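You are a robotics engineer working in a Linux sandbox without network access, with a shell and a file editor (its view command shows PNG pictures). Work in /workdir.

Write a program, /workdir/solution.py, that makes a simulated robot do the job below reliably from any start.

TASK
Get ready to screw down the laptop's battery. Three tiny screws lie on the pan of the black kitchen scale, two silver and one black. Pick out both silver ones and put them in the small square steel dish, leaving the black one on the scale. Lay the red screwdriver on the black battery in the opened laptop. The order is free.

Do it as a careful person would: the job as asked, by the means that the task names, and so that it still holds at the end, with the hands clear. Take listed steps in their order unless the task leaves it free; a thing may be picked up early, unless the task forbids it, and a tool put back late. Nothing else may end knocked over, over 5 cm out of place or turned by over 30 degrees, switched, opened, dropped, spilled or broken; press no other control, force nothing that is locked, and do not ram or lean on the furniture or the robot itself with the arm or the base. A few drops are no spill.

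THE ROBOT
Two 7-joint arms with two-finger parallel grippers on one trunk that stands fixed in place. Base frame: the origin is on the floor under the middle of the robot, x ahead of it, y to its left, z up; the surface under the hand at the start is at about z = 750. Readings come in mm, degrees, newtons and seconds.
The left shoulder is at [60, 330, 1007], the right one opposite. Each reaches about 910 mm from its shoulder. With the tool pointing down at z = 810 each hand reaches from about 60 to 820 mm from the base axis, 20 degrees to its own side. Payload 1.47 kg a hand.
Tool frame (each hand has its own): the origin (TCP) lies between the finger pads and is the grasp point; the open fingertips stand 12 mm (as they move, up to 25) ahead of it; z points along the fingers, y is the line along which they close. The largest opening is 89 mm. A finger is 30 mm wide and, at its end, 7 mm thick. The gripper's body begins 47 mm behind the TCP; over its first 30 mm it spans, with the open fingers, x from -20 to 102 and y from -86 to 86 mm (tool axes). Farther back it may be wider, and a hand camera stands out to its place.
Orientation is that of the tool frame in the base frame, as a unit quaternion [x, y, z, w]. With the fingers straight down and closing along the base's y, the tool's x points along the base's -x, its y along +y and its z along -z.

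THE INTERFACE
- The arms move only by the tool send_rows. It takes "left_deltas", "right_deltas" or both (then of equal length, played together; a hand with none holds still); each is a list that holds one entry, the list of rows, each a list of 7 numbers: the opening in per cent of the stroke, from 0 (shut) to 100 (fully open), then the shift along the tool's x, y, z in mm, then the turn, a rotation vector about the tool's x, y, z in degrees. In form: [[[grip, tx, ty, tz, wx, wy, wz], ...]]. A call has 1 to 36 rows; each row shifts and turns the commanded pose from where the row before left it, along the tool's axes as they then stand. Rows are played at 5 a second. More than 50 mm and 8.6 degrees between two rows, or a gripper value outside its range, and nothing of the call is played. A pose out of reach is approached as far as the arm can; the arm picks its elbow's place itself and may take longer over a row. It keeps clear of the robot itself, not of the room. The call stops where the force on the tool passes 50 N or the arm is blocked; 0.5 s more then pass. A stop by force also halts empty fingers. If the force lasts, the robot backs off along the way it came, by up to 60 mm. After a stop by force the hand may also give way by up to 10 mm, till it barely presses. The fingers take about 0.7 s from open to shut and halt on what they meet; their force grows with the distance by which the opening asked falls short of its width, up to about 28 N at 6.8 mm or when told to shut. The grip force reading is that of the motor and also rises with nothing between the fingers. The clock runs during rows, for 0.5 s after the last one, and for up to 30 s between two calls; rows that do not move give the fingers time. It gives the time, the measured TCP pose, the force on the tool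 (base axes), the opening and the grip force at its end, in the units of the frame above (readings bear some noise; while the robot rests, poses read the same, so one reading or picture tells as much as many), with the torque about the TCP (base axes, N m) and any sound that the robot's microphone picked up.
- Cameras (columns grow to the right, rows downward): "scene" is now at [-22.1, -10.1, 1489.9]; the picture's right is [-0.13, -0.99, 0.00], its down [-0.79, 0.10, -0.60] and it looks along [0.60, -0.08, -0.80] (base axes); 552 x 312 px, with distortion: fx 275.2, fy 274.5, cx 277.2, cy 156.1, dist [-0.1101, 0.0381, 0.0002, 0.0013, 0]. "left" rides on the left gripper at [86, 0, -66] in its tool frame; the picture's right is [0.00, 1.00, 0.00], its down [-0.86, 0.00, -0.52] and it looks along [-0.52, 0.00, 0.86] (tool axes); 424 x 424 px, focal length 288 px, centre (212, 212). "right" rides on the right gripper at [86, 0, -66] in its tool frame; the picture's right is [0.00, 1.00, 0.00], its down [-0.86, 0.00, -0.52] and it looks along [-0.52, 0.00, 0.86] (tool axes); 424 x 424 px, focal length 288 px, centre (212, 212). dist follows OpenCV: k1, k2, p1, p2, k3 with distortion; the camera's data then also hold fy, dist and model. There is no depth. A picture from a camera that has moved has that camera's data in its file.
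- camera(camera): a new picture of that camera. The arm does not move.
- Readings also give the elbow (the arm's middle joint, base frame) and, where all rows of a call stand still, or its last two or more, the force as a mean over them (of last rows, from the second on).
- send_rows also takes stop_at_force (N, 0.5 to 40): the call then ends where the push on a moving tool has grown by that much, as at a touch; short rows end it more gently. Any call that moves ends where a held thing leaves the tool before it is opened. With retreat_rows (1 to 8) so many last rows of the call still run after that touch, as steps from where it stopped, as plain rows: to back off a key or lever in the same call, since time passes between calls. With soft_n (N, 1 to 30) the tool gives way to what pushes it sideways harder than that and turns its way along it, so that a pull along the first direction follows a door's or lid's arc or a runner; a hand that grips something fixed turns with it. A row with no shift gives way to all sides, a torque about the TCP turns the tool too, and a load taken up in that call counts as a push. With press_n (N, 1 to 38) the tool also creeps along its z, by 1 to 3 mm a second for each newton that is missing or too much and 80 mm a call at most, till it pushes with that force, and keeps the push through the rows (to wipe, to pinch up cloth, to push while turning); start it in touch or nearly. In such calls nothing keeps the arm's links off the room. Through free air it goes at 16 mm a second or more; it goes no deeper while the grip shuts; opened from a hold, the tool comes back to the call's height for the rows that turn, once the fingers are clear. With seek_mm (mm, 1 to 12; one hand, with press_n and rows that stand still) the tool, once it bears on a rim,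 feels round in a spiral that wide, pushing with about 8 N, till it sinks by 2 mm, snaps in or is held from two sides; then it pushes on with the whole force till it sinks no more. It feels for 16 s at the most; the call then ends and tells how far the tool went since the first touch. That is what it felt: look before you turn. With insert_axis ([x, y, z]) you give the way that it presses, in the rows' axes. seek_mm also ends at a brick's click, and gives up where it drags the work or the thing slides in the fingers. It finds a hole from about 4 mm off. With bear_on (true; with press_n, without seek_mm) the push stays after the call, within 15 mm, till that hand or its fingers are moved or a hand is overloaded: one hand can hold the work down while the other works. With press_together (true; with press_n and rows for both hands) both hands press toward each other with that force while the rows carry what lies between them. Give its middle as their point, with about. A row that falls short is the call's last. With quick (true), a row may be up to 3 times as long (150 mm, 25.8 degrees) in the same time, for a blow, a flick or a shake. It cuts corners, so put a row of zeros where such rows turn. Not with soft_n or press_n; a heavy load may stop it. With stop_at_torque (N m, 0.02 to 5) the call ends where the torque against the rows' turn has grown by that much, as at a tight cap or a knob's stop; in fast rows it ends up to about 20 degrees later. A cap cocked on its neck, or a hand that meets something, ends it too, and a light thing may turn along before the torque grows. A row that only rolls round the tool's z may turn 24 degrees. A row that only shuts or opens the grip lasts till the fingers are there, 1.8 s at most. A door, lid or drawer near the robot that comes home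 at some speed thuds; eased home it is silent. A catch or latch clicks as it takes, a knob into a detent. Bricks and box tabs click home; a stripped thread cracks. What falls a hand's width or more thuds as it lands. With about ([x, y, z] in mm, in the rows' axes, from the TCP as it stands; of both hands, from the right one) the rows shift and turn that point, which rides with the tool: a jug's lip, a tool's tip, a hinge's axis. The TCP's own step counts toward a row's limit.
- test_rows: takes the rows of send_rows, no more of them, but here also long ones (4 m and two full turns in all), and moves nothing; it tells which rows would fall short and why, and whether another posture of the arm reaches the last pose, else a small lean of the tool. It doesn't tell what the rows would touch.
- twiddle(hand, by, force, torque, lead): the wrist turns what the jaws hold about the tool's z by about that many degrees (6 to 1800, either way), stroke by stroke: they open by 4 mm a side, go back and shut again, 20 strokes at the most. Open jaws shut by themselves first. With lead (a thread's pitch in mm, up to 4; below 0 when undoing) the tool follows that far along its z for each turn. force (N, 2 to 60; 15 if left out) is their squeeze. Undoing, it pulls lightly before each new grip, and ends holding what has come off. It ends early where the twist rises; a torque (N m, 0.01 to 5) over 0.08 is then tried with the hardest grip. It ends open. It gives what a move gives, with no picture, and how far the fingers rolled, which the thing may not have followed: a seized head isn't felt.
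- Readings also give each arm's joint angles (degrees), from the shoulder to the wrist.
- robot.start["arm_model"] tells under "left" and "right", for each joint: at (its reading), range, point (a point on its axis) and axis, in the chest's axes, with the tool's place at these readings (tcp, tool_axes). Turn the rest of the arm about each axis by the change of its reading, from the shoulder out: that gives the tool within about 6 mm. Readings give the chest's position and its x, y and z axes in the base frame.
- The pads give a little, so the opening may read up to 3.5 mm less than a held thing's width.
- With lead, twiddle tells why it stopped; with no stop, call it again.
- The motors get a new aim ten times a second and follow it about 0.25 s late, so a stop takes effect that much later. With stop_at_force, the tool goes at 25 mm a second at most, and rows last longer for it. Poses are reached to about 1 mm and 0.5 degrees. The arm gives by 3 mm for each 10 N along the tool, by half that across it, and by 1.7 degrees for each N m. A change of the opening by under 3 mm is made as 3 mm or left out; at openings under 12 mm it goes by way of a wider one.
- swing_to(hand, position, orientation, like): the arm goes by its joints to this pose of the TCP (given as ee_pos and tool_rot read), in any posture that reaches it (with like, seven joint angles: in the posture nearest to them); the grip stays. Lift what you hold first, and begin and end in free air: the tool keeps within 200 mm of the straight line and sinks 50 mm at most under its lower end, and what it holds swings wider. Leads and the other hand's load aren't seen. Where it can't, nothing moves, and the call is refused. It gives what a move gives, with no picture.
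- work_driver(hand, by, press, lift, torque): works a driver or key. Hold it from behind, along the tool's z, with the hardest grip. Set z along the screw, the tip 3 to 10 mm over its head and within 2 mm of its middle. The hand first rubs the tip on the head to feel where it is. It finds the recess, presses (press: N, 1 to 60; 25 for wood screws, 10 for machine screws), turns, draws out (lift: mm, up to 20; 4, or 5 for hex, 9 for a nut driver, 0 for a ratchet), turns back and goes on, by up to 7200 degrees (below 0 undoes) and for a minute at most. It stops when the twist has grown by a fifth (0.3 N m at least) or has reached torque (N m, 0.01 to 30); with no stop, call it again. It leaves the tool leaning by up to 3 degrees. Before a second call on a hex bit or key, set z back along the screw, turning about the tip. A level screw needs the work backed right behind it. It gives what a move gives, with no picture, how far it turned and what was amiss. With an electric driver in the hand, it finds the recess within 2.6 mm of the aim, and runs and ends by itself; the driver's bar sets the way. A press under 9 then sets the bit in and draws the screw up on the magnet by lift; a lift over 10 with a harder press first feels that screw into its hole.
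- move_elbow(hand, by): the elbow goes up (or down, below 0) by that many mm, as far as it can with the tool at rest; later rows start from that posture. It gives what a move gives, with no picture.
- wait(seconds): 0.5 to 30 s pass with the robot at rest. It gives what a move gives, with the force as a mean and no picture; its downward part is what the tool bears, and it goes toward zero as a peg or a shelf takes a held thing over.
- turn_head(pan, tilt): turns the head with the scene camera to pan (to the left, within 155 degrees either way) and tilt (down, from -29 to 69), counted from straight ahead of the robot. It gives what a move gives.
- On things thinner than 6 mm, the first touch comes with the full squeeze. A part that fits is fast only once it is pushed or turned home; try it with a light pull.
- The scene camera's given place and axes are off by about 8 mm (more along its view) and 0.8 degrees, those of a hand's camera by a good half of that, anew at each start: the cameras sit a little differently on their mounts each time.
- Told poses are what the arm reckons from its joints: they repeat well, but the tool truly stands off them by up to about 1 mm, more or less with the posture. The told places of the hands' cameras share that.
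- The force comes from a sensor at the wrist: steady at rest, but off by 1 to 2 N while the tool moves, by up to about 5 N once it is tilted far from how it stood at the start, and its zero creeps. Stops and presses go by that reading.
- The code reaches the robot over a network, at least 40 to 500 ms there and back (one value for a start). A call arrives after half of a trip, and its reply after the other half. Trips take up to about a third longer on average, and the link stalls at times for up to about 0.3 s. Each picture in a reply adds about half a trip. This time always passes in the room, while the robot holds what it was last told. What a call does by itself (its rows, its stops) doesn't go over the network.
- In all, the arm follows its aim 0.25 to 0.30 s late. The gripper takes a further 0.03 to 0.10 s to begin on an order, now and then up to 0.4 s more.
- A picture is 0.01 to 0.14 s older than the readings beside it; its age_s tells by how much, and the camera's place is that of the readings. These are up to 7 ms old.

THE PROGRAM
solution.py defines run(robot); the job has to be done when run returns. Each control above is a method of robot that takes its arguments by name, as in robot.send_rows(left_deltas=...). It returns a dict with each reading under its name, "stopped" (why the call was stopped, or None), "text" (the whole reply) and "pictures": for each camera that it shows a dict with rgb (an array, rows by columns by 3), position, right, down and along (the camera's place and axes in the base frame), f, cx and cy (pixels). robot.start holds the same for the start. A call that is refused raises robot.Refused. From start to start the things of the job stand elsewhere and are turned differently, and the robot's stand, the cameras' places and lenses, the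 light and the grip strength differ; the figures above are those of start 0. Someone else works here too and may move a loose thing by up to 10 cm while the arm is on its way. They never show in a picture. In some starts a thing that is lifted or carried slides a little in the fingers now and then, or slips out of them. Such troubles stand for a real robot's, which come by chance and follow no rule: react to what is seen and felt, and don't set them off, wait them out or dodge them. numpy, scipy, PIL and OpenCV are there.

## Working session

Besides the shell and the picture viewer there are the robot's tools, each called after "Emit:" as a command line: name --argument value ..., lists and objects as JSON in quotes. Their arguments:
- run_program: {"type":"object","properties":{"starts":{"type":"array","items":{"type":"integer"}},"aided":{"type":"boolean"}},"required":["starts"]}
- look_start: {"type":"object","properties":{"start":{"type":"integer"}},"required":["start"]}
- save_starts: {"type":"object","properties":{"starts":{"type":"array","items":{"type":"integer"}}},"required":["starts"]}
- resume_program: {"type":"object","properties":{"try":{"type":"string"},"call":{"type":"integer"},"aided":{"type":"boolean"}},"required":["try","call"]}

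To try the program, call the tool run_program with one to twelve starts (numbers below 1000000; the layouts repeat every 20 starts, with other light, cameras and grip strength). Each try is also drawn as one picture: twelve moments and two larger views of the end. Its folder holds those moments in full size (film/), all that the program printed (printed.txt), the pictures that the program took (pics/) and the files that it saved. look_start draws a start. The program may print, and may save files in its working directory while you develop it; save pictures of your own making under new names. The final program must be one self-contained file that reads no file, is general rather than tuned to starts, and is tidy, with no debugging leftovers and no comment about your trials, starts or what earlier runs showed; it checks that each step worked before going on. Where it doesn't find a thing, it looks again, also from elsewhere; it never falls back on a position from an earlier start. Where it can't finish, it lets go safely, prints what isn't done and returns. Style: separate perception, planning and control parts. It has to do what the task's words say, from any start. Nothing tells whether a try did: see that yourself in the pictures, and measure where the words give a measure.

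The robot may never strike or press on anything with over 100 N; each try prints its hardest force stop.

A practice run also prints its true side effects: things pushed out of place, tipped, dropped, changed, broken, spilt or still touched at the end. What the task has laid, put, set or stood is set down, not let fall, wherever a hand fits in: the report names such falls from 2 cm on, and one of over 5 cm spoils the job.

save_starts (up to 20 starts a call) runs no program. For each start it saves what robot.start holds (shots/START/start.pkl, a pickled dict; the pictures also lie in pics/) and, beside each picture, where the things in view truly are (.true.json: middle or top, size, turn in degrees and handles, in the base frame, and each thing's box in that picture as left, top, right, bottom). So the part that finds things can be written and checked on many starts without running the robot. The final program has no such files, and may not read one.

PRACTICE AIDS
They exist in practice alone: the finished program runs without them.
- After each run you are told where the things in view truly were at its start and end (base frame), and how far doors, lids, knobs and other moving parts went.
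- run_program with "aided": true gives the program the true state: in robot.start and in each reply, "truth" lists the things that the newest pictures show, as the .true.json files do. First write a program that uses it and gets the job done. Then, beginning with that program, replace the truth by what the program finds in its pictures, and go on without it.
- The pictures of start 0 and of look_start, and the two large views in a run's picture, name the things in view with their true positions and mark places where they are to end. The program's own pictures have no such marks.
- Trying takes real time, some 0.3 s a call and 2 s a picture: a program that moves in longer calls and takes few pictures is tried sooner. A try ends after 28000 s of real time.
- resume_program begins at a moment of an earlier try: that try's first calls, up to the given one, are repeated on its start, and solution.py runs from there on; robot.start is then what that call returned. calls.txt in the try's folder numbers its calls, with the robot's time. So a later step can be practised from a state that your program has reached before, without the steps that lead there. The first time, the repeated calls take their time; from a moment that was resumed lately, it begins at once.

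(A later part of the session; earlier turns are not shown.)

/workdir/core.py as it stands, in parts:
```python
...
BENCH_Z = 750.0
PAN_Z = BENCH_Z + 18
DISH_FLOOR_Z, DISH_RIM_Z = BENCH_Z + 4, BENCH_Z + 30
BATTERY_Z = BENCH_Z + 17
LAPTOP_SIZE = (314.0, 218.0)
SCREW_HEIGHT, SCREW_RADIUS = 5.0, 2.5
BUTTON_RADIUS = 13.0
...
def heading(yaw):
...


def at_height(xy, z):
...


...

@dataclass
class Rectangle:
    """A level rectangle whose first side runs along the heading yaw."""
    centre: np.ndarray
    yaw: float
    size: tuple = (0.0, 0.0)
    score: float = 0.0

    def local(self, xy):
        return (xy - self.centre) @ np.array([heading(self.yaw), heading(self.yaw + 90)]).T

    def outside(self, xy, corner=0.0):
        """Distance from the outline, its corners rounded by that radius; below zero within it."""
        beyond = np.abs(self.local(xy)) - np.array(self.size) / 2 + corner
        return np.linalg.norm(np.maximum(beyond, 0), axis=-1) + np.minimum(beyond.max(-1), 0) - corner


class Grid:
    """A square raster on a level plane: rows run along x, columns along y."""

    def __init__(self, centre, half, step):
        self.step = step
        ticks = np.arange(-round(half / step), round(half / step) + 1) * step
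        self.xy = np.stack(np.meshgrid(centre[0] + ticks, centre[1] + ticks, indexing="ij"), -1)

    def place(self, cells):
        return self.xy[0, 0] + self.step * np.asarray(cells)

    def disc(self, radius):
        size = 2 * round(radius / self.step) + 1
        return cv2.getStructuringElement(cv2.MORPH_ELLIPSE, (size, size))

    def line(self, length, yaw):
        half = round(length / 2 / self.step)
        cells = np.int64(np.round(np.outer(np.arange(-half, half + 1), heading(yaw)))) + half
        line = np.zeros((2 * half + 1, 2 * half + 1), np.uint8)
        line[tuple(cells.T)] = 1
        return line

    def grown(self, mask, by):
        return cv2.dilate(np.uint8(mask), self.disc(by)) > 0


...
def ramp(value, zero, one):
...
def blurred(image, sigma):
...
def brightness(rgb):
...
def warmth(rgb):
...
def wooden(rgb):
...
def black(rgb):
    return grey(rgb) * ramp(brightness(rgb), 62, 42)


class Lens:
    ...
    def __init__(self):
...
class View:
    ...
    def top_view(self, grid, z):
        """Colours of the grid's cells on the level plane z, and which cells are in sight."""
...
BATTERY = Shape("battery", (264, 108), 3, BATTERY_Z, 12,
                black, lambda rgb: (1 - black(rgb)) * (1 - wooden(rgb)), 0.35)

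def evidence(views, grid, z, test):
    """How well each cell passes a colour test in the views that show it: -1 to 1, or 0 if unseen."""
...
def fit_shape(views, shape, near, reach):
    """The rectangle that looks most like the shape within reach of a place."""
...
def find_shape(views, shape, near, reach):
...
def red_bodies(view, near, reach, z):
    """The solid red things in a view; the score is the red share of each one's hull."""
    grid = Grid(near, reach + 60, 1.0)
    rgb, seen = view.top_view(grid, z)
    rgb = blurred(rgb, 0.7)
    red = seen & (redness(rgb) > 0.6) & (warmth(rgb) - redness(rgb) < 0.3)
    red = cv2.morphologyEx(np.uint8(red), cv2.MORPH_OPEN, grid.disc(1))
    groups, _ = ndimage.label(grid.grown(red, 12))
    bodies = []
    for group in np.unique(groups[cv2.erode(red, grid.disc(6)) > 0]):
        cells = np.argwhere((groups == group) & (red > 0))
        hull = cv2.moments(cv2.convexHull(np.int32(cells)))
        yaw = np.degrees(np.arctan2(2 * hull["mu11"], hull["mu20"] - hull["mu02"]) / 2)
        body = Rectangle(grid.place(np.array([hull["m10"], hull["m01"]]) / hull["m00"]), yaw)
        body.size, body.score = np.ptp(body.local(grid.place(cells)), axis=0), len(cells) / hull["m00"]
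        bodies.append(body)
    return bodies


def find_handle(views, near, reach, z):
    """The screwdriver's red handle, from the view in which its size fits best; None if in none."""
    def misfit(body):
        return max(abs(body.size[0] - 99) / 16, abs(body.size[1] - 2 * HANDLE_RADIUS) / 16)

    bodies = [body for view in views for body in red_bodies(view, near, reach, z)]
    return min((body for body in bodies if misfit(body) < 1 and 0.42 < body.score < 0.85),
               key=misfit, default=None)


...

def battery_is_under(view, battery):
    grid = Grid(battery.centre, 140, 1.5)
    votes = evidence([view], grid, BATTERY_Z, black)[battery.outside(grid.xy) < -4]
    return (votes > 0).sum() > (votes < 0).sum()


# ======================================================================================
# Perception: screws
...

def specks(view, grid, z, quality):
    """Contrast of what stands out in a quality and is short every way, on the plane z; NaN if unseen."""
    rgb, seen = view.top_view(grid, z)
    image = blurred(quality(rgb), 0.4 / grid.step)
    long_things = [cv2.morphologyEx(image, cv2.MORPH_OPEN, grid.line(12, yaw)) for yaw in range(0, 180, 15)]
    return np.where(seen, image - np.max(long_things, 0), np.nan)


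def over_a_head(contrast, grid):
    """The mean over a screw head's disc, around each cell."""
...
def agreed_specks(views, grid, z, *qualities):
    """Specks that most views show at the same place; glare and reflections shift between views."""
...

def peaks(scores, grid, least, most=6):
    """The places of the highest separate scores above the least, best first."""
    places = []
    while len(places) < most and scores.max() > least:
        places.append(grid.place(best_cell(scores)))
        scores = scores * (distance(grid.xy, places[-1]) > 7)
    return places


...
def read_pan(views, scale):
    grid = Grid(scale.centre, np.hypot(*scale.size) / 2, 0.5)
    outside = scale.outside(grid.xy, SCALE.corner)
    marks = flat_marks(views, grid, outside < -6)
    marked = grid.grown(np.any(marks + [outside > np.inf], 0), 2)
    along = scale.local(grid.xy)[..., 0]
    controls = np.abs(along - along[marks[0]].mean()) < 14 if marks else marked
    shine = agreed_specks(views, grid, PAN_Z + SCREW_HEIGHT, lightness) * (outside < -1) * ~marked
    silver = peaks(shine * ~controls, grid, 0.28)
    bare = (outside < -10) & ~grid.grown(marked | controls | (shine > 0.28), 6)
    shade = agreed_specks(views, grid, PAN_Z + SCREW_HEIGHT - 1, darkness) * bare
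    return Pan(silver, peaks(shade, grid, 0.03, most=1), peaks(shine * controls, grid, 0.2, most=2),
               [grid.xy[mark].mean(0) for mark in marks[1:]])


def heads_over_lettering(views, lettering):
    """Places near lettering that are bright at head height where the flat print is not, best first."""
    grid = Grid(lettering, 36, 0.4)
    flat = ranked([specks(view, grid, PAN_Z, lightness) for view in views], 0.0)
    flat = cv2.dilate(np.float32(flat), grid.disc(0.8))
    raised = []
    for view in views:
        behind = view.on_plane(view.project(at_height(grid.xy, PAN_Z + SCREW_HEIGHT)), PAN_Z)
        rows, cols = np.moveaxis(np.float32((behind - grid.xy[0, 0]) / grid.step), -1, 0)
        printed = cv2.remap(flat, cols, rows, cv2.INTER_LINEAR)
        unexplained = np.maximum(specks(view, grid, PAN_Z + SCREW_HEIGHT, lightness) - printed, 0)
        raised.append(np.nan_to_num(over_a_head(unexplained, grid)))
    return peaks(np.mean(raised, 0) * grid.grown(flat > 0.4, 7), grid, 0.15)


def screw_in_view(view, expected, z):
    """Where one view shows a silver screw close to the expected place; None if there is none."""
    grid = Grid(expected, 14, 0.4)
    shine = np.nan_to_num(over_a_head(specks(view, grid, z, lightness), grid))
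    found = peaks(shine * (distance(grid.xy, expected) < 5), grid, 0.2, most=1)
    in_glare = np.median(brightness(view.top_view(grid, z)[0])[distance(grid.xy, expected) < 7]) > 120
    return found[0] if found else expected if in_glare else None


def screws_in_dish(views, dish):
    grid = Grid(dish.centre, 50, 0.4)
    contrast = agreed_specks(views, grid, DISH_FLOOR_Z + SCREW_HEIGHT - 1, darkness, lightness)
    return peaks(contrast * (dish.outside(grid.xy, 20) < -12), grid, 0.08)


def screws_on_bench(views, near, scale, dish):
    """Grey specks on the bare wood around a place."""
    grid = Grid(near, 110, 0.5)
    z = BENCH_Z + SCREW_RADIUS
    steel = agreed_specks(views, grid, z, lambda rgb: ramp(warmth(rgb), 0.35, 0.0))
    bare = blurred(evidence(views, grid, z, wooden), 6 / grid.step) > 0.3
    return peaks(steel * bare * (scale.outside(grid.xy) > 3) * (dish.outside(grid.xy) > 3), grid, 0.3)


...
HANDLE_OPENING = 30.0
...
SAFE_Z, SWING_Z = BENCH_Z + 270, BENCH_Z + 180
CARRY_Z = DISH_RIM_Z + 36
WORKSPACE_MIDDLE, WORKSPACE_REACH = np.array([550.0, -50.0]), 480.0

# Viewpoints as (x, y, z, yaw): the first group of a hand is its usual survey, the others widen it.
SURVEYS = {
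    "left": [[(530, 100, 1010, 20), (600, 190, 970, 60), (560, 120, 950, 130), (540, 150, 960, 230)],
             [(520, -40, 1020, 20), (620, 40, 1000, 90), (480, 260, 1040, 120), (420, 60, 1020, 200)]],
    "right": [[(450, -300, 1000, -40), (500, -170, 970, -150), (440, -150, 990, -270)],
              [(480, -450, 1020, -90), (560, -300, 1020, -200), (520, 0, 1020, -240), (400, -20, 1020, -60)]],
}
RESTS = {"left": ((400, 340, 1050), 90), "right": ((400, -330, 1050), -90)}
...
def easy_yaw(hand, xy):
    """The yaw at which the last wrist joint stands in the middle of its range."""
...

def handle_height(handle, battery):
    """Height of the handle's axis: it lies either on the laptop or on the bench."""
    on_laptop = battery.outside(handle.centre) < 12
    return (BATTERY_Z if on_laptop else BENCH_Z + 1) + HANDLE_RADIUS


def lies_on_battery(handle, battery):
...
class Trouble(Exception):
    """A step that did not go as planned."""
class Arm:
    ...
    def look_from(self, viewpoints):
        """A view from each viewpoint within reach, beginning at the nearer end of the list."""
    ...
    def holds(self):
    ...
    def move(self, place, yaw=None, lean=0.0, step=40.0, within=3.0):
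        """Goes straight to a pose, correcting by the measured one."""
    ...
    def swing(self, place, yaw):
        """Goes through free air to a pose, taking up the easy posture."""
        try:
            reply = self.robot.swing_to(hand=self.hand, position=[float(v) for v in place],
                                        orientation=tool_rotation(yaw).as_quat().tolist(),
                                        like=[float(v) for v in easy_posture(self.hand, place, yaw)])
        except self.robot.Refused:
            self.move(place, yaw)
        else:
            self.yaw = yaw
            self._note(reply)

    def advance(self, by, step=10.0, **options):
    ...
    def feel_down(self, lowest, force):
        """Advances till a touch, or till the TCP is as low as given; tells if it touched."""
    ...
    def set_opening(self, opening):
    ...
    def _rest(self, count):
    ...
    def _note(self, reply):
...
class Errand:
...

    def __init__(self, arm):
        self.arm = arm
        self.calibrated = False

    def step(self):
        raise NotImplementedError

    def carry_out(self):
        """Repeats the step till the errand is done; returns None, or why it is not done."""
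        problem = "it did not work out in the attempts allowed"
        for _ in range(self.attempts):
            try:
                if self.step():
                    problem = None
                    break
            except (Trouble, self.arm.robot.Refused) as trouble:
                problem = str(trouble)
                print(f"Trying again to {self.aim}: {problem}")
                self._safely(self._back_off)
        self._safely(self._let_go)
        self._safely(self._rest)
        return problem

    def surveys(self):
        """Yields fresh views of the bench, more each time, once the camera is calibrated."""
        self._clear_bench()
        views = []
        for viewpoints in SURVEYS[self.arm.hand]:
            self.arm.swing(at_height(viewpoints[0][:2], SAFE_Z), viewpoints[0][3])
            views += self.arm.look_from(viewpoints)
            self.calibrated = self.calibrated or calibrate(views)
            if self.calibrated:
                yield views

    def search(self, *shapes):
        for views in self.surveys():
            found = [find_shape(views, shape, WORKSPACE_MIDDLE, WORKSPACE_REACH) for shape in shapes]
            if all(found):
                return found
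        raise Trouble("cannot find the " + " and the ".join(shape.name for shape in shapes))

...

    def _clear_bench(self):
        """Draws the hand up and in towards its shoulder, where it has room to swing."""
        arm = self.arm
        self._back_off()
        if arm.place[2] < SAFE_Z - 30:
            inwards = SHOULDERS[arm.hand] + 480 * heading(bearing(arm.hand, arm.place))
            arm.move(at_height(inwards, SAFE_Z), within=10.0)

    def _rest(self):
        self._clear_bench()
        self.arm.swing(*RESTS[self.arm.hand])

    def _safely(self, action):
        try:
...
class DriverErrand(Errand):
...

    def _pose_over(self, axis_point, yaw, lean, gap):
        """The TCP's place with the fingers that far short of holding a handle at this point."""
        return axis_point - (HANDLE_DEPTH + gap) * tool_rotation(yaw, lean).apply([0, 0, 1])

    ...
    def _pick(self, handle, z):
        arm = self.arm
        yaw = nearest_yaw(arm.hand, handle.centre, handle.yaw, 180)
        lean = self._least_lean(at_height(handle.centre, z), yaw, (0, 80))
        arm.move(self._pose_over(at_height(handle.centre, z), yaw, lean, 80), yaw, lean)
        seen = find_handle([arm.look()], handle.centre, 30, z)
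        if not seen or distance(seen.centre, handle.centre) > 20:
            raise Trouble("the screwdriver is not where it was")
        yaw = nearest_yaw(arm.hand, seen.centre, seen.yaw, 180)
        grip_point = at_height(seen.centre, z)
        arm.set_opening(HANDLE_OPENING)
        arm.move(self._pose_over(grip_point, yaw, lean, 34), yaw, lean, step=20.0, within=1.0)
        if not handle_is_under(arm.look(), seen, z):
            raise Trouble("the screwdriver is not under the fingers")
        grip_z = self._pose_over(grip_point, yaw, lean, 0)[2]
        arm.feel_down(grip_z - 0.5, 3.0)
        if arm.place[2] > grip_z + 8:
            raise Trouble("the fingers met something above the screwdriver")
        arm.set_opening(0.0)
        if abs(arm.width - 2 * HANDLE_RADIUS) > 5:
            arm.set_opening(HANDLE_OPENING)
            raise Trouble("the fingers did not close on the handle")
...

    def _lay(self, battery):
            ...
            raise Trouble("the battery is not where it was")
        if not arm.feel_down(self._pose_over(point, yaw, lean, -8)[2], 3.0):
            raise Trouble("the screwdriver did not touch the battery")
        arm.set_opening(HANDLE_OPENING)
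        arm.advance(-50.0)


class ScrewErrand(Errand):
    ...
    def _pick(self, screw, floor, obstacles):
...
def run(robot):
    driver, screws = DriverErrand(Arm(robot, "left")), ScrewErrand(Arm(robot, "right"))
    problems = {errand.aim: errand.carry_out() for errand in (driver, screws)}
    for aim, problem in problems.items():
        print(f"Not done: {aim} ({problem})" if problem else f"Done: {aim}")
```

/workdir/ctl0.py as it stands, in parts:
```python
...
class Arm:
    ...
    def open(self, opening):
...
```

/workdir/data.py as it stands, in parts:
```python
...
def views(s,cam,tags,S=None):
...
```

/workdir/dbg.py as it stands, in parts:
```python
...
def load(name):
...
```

```bash
cd /workdir && cp core.py core_v1.py && python - <<'E'
s=open('core.py').read()
def rep(a,b):
    global s
    assert s.count(a)==1,(s.count(a),a)
    s=s.replace(a,b)
rep("LAPTOP_SIZE = (314.0, 218.0)\n","")
rep("ramp(brightness(rgb), 62, 42)","ramp(brightness(rgb), 80, 56)")
rep("grid.grown(red, 12))","grid.grown(red, 20))")
rep('''def battery_is_under(view, battery):
    grid = Grid(battery.centre, 140, 1.5)
    votes = evidence([view], grid, BATTERY_Z, black)[battery.outside(grid.xy) < -4]
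    return (votes > 0).sum() > (votes < 0).sum()
''','''def battery_is_under(view, battery):
    """Whether most of what the hand and the screwdriver leave in sight of the battery is black."""
    grid = Grid(battery.centre, 140, 1.5)
    beside_driver = (battery.outside(grid.xy) < -4) & (np.abs(battery.local(grid.xy)[..., 1]) > 28)
    votes = evidence([view], grid, BATTERY_Z, black)[beside_driver]
    return (votes > 0).sum() > (votes < 0).sum()
''')
a=s.index("def specks(view"); b=s.index("def peaks(")
s=s[:a]+'''@dataclass
class Speck:
    """A spot of some radius that stands out in a quality and is shorter every way than a length."""
    quality: Callable
    radius: float
    length: float


SILVER_HEAD = Speck(lightness, SCREW_RADIUS, 12)
BLACK_SCREW = Speck(darkness, 1.5, 8)
SCREW_ON_STEEL = Speck(darkness, 0.8, 6)
SCREW_ON_WOOD = Speck(lambda rgb: ramp(warmth(rgb), 0.35, 0.0), SCREW_RADIUS, 12)


def contrast_of(speck, view, grid, z):
    """How far each cell on the plane z stands out from all longer things; NaN if it is unseen."""
    rgb, seen = view.top_view(grid, z)
    image = blurred(speck.quality(rgb), 0.4 / grid.step)
    long_things = [cv2.morphologyEx(image, cv2.MORPH_OPEN, grid.line(speck.length, yaw))
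                   for yaw in range(0, 180, 15)]
    return np.where(seen, image - np.max(long_things, 0), np.nan)


def mean_over(speck, contrast, grid):
    """The mean over the speck's disc, around each cell."""
    disc = np.float32(grid.disc(speck.radius))
    seen = ndimage.minimum_filter(np.isfinite(contrast), len(grid.disc(SCREW_RADIUS)))
    return np.where(seen, cv2.filter2D(np.float32(np.nan_to_num(contrast)), -1, disc / disc.sum()), np.nan)


def ranked(maps, share):
    """Per cell, that quantile over the views that show it; 0 where fewer than two do."""
    count = np.isfinite(maps).sum(0)
    rank = np.int64(share * np.maximum(count - 1, 0) + 0.5)
    return np.where(count > 1, np.take_along_axis(np.sort(maps, 0), rank[None], 0)[0], 0)


def agreed(speck, views, grid, z):
    """Specks that most views show at the same place; glare and reflections shift between views."""
    return ranked([mean_over(speck, contrast_of(speck, view, grid, z), grid) for view in views], 0.3)


'''+s[b:]
rep("agreed_specks(views, grid, PAN_Z + SCREW_HEIGHT, lightness)","agreed(SILVER_HEAD, views, grid, PAN_Z + SCREW_HEIGHT)")
rep("agreed_specks(views, grid, PAN_Z + SCREW_HEIGHT - 1, darkness)","agreed(BLACK_SCREW, views, grid, PAN_Z + 1)")
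rep("peaks(shade, grid, 0.03, most=1)","peaks(shade, grid, 0.04, most=1)")
rep("specks(view, grid, PAN_Z, lightness)","contrast_of(SILVER_HEAD, view, grid, PAN_Z)")
rep("specks(view, grid, PAN_Z + SCREW_HEIGHT, lightness)","contrast_of(SILVER_HEAD, view, grid, PAN_Z + SCREW_HEIGHT)")
rep("over_a_head(unexplained, grid)","mean_over(SILVER_HEAD, unexplained, grid)")
rep("over_a_head(specks(view, grid, z, lightness), grid)","mean_over(SILVER_HEAD, contrast_of(SILVER_HEAD, view, grid, z), grid)")
rep('''    contrast = agreed_specks(views, grid, DISH_FLOOR_Z + SCREW_HEIGHT - 1, darkness, lightness)
    return peaks(contrast * (dish.outside(grid.xy, 20) < -12), grid, 0.08)''','''    contrast = agreed(SCREW_ON_STEEL, views, grid, DISH_FLOOR_Z + SCREW_HEIGHT - 1)
    return peaks(contrast * (dish.outside(grid.xy, 14) < -5), grid, 0.06)''')
rep("agreed_specks(views, grid, z, lambda rgb: ramp(warmth(rgb), 0.35, 0.0))","agreed(SCREW_ON_WOOD, views, grid, z)")
open('core.py','w').write(s)
E
cat > t2.py <<'E'
from dbg import *
import sys
for run in sorted(glob.glob('runs/'+sys.argv[1])):
    n=run[5:]
    L,V=load(n); V=[v for v in V if v.hand=='left']; sv=[v for v in V if 'surv' in v.tag]
    b=fit_shape(sv[:4],BATTERY,(700,50),350); b2=fit_shape(sv[-4:],BATTERY,(700,50),350); b3=fit_shape(sv[:4],BATTERY,WORKSPACE_MIDDLE,WORKSPACE_REACH)
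    H=[(np.int64(x.size),round(x.score,2)) for v in sv[:4] for x in red_bodies(v,b.centre,300,761)]
    pk=[v for v in V if '_pick' in v.tag]
    h=find_handle(sv[:4],b.centre,300,761)
    P=[(np.int64(x.size),round(x.score,2),np.round(h.local(x.centre),1)) for v in pk[:2] for x in red_bodies(v,h.centre,30,761.5)]
    ly=[v for v in V if '_lay' in v.tag]; o=''
    if ly:
        g=Grid(b.centre,140,1.5); vt=evidence(ly[:1],g,BATTERY_Z,black)[(b.outside(g.xy) < -4) & (np.abs(b.local(g.xy)[..., 1]) > 28)]; o=f'under {(vt>0).sum()} {(vt<0).sum()}'
    print(n[-2:],b.centre,round(b.yaw),round(b.score,2),b2.centre,round(b2.score,2),round(b3.score,2),o,'\n   ',str(H).replace('array',''),'\n   ',str(P).replace('array',''))
E
python t2.py '00[78]_*'
```

```text
25 [706.2  26.8] 86 0.71 [706.2  25.8] 0.67 0.71 under 1815 424 
    [(([101,  23]), 0.57), (([158,  48]), 0.35), (([100,  21]), 0.53), (([100,  20]), 0.55), (([103,  20]), 0.55)] 
    [(([100,  21]), 0.54, ([2.3, 0.6])), (([100,  21]), 0.51, ([2.7, 1.2]))]
38 [803.4  68.6] 86 0.58 [803.4  68.6] 0.53 0.58 under 2031 298 
    [(([101,  28]), 0.61), (([181, 115]), 0.28), (([99, 24]), 0.58), (([90, 22]), 0.55), (([44, 21]), 0.89)] 
    [(([99, 21]), 0.52, ([1.9, 0.2])), (([98, 20]), 0.5, ([1.2, 0.3]))]
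40 [704.6  25.8] 86 0.72 [704.6  26.8] 0.67 0.72 under 2053 284 
    [(([100,  23]), 0.58), (([179,  66]), 0.28), (([100,  22]), 0.54), (([99, 21]), 0.54), (([102,  21]), 0.54)] 
    [(([99, 21]), 0.51, ([1.1, 0.1])), (([102,  21]), 0.49, ([ 1.6, -0. ]))]
41 [754.  66.] 86 0.63 [754.  66.] 0.64 0.63  
    [(([101,  25]), 0.61), (([183, 130]), 0.27), (([99, 22]), 0.55), (([100,  21]), 0.52), (([72, 23]), 0.66)] 
    [(([99, 21]), 0.53, ([0.2, 0.4])), (([100,  21]), 0.53, ([0.6, 0.4]))]
42 [803.4  68.6] 86 0.56 [803.4  69.6] 0.53 0.57 under 2074 222 
    [(([101,  29]), 0.66), (([177, 107]), 0.3), (([99, 25]), 0.6), (([96, 23]), 0.55), (([41, 16]), 0.98)] 
    [(([99, 21]), 0.53, ([ 4.5, -0.9])), (([98, 21]), 0.51, ([ 5. , -1.2]))]
43 [703.6 121. ] 85 0.71 [703.6 118. ] 0.68 0.7 under 2147 90 
    [(([101,  24]), 0.58), (([191, 145]), 0.31), (([100,  21]), 0.55), (([100,  21]), 0.54), (([51, 21]), 0.69)] 
    [(([99, 21]), 0.53, ([-0.7, -0.3])), (([99, 21]), 0.53, ([-1.1, -0.1]))]
44 [754. 117.] 86 0.66 [754.  116.4] 0.63 0.66 under 2105 301 
    [(([102,  25]), 0.61), (([181, 138]), 0.25), (([99, 23]), 0.54), (([99, 21]), 0.53), (([39, 24]), 0.91)] 
    [(([99, 21]), 0.52, ([-0.1,  0.2])), (([99, 21]), 0.53, ([-0.6,  0.4]))]
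46 [755.6 118. ] 86 0.64 [755.6 118. ] 0.6 0.64 under 2050 329 
    [(([101,  25]), 0.63), (([195, 147]), 0.31), (([101,  23]), 0.57), (([100,  21]), 0.55), (([34, 22]), 1.02)] 
    [(([100,  21]), 0.54, ([-0.5,  0.7])), (([102,  21]), 0.51, ([-0.1,  0.8]))]
47 [703.6  67. ] 86 0.74 [703.6  67. ] 0.69 0.73 under 2113 249 
    [(([101,  25]), 0.6), (([176, 100]), 0.26), (([99, 22]), 0.55), (([98, 21]), 0.55), (([100,  21]), 0.52)] 
    [(([98, 22]), 0.54, ([ 0.2, -0.3])), (([100,  21]), 0.51, ([0.2, 0.3]))]
48 [703.6  69.6] 86 0.72 [703.6  69.6] 0.68 0.71 under 1847 380 
    [(([101,  23]), 0.58), (([183, 111]), 0.27), (([100,  21]), 0.54), (([100,  20]), 0.55), (([101,  21]), 0.53)] 
    [(([100,  21]), 0.53, ([1.5, 0. ])), (([102,  21]), 0.5, ([ 2. , -0.1]))]
49 [804.4 116.4] 86 0.58 [803.4 114.4] 0.67 0.58 under 1881 309 
    [(([102,  27]), 0.62), (([169, 136]), 0.28), (([100,  24]), 0.58), (([52, 23]), 0.84)] 
    [(([99, 21]), 0.52, ([-0.5,  0.3])), (([98, 20]), 0.5, ([-0. ,  0.6]))]
51 [754. 118.] 86 0.68 [754. 118.] 0.65 0.68 under 2081 317 
    [(([102,  25]), 0.61), (([183, 139]), 0.27), (([100,  23]), 0.55), (([100,  21]), 0.51), (([36, 23]), 0.98)] 
    [(([99, 21]), 0.52, ([-1. ,  0.7])), (([101,  20]), 0.5, ([-0.7,  0.7]))]
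```

```bash
cd /workdir && python - <<'E'
s=open('core.py').read()
def rep(a,b):
    global s
    assert s.count(a)==1,(s.count(a),a)
    s=s.replace(a,b)
rep("(1 - wooden(rgb)), 0.35)","(1 - wooden(rgb)), 0.42)")
rep("0.42 < body.score < 0.85","0.38 < body.score < 0.85")
rep("WORKSPACE_MIDDLE, WORKSPACE_REACH = np.array([550.0, -50.0]), 480.0\n",
"""
# The part of the bench that a hand searches, as its middle and how far it extends from there.
SEARCH_AREAS = {"left": ((680, 50), 380), "right": ((550, -130), 420)}
""")
rep("""[[(530, 100, 1010, 20), (600, 190, 970, 60), (560, 120, 950, 130), (540, 150, 960, 230)],
             [(520, -40, 1020, 20), (620, 40, 1000, 90), (480, 260, 1040, 120), (420, 60, 1020, 200)]],""",
"""[[(590, 70, 1010, 10), (600, 190, 970, 60), (560, 120, 950, 130), (540, 150, 960, 230)],
             [(560, -60, 1020, 5), (620, 40, 1000, 90), (480, 260, 1040, 120), (420, 60, 1020, 200)]],""")
rep('''def handle_height(handle, battery):''','''def viewpoints_before(hand, xy, z):
    """Viewpoints that look at a far place from the robot's side, so that the fingers hide none of it."""
    yaws = easy_yaw(hand, xy) - np.array([145, 120]) * (1 if hand == "left" else -1)
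    return [(*(xy - 125 * heading(yaw)), z, yaw) for yaw in yaws]


def handle_height(handle, battery):''')
rep('''        """Goes through free air to a pose, taking up the easy posture."""''','''        """Goes through free air to a pose and takes up the easy posture, or stays if it cannot."""''')
rep('''        except self.robot.Refused:
            self.move(place, yaw)
        else:
            self.yaw = yaw
            self._note(reply)
''','''        except self.robot.Refused:
            return
        self.yaw = yaw
        self._note(reply)
''')
rep("find_shape(views, shape, WORKSPACE_MIDDLE, WORKSPACE_REACH) for shape","find_shape(views, shape, *SEARCH_AREAS[self.arm.hand]) for shape")
rep('''        self._safely(self._let_go)
        self._safely(self._rest)
        return problem
''','''        self._safely(self._let_go)
        self.park()
        return problem

    def park(self):
        self._safely(self._clear_bench)
        self.arm.swing(*RESTS[self.arm.hand])
''')
rep('''    def _rest(self):
        self._clear_bench()
        self.arm.swing(*RESTS[self.arm.hand])

''','')
a=s.index('''    def step(self):
        if self.arm.holds():
            battery, = self.search(BATTERY)'''); b=s.index("    def _pose_over(")
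s=s[:a]+'''    def __init__(self, arm):
        super().__init__(arm)
        self.battery = None

    def step(self):
        views = self._look_at_battery()
        if not self.arm.holds():
            handle = self._find_handle(views)
            if lies_on_battery(handle, self.battery):
                return True
            self._pick(handle, handle_height(handle, self.battery))
        self._lay(self.battery)
        return False

    def _look_at_battery(self):
        for _ in range(2):
            place = (self.battery or self.search(BATTERY)[0]).centre
            self.clear_bench()
            views = self.arm.look_from(viewpoints_before(self.arm.hand, place, BENCH_Z + 230))
            self.battery = find_shape(views, BATTERY, place, 130)
            if self.battery:
                return views
        raise Trouble("the battery is not where it was")

    def _find_handle(self, first_views):
        for views in itertools.chain([first_views], self.surveys()):
            handle = find_handle(views, self.battery.centre, 300, BATTERY_Z)
            handle = handle and find_handle(views, handle.centre, 30, handle_height(handle, self.battery))
            if handle:
                return handle
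        raise Trouble("cannot find the screwdriver")

'''+s[b:]
s=s.replace("self._clear_bench","self.clear_bench").replace("def _clear_bench","def clear_bench")
rep('''        if arm.place[2] > grip_z + 8:
            raise Trouble("the fingers met something above the screwdriver")
''','')
rep('''    problems = {errand.aim: errand.carry_out() for errand in (driver, screws)}
''','''    screws.park()
    # The screwdriver comes up a second time to see that it has stayed on the battery.
    problems = {errand.aim: errand.carry_out() for errand in (driver, screws, driver)}
''')
open('core.py','w').write(s)
E
grep -n "clear_bench" core.py; sed -n '/^class Errand/,/^class DriverErrand/p' core.py
```

```text
767:        self._safely(self.clear_bench)
772:        self.clear_bench()
803:    def clear_bench(self):
840:            self.clear_bench()
class Errand:
    """One hand's part of the job. Its step looks, acts if need be and tells if all is done."""
    aim = ""
    attempts = 0
    release_opening = STROKE

    def __init__(self, arm):
        self.arm = arm
        self.calibrated = False

    def step(self):
        raise NotImplementedError

    def carry_out(self):
        """Repeats the step till the errand is done; returns None, or why it is not done."""
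        problem = "it did not work out in the attempts allowed"
        for _ in range(self.attempts):
            try:
                if self.step():
                    problem = None
                    break
            except (Trouble, self.arm.robot.Refused) as trouble:
                problem = str(trouble)
                print(f"Trying again to {self.aim}: {problem}")
                self._safely(self._back_off)
        self._safely(self._let_go)
        self.park()
        return problem

    def park(self):
        self._safely(self.clear_bench)
        self.arm.swing(*RESTS[self.arm.hand])

    def surveys(self):
        """Yields fresh views of the bench, more each time, once the camera is calibrated."""
        self.clear_bench()
        views = []
        for viewpoints in SURVEYS[self.arm.hand]:
            self.arm.swing(at_height(viewpoints[0][:2], SAFE_Z), viewpoints[0][3])
            views += self.arm.look_from(viewpoints)
            self.calibrated = self.calibrated or calibrate(views)
            if self.calibrated:
                yield views

    def search(self, *shapes):
        for views in self.surveys():
            found = [find_shape(views, shape, *SEARCH_AREAS[self.arm.hand]) for shape in shapes]
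            if all(found):
                return found
        raise Trouble("cannot find the " + " and the ".join(shape.name for shape in shapes))

    def require_hold(self):
        if not self.arm.holds():
            raise Trouble("nothing is in the fingers")

    def _back_off(self):
        if self.arm.place[2] < CARRY_Z + 20:
            self.arm.advance(self.arm.place[2] - CARRY_Z - 20)
        if not self.arm.holds():
            self.arm.set_opening(STROKE)

    def _let_go(self):
        if self.arm.holds():
            self.arm.feel_down(BENCH_Z + 20, 3.0)
            self.arm.set_opening(self.release_opening)

    def clear_bench(self):
        """Draws the hand up and in towards its shoulder, where it has room to swing."""
        arm = self.arm
        self._back_off()
        if arm.place[2] < SAFE_Z - 30:
            inwards = SHOULDERS[arm.hand] + 480 * heading(bearing(arm.hand, arm.place))
            arm.move(at_height(inwards, SAFE_Z), within=10.0)

    def _safely(self, action):
        try:
            action()
        except (Trouble, self.arm.robot.Refused) as trouble:
            print(f"The {self.arm.hand} hand was held up: {trouble}")


class DriverErrand(Errand):
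```

```bash
cd /workdir && python - <<'E'
s=open('core.py').read()
def rep(a,b):
    global s
    assert s.count(a)==1,(s.count(a),a)
    s=s.replace(a,b)
rep('''        self.clear_bench()
        views = []
        for viewpoints in SURVEYS[self.arm.hand]:
            self.arm.swing(at_height(viewpoints[0][:2], SAFE_Z), viewpoints[0][3])
            views += self.arm.look_from(viewpoints)
''','''        views = []
        for viewpoints in SURVEYS[self.arm.hand]:
            views += self.views_from_above(viewpoints)
''')
rep('''    def surveys(self):''','''    def views_from_above(self, viewpoints):
        self._clear_bench()
        self.arm.swing(viewpoints[0][:3], viewpoints[0][3])
        return self.arm.look_from(viewpoints)

    def surveys(self):''')
rep('''            self.clear_bench()
            views = self.arm.look_from(viewpoints_before(self.arm.hand, place, BENCH_Z + 230))
''','''            views = self.views_from_above(viewpoints_before(self.arm.hand, place, BENCH_Z + 240))
''')
s=s.replace("self.clear_bench","self._clear_bench").replace("def clear_bench","def _clear_bench")
rep('''        views = self._look_at_battery()
        if not self.arm.holds():
            handle = self._find_handle(views)
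            if lies_on_battery(handle, self.battery):
                return True
            self._pick(handle, handle_height(handle, self.battery))
        self._lay(self.battery)
        return False
''','''        handle = self._find_handle(self._look_at_battery())
        if lies_on_battery(handle, self.battery):
            return True
        try:
            self._pick(handle, handle_height(handle, self.battery))
            self._lay(self.battery)
        finally:
            self.let_go()
        return False
''')
s=s.replace("self._let_go","self.let_go").replace("def _let_go","def let_go")
rep('''        if not arm.feel_down(self._pose_over(point, yaw, lean, -8)[2], 3.0):
            raise Trouble("the screwdriver did not touch the battery")
        arm.set_opening(HANDLE_OPENING)
''','''        if not arm.feel_down(self._pose_over(point, yaw, lean, -8)[2], 3.0):
            raise Trouble("the screwdriver did not touch the battery")
        arm.set_opening(HANDLE_OPENING)
''')
open('core.py','w').write(s)
E
cat core.py wrap.py > solution.py; python -c "import solution"
```

```text
(no output)
```

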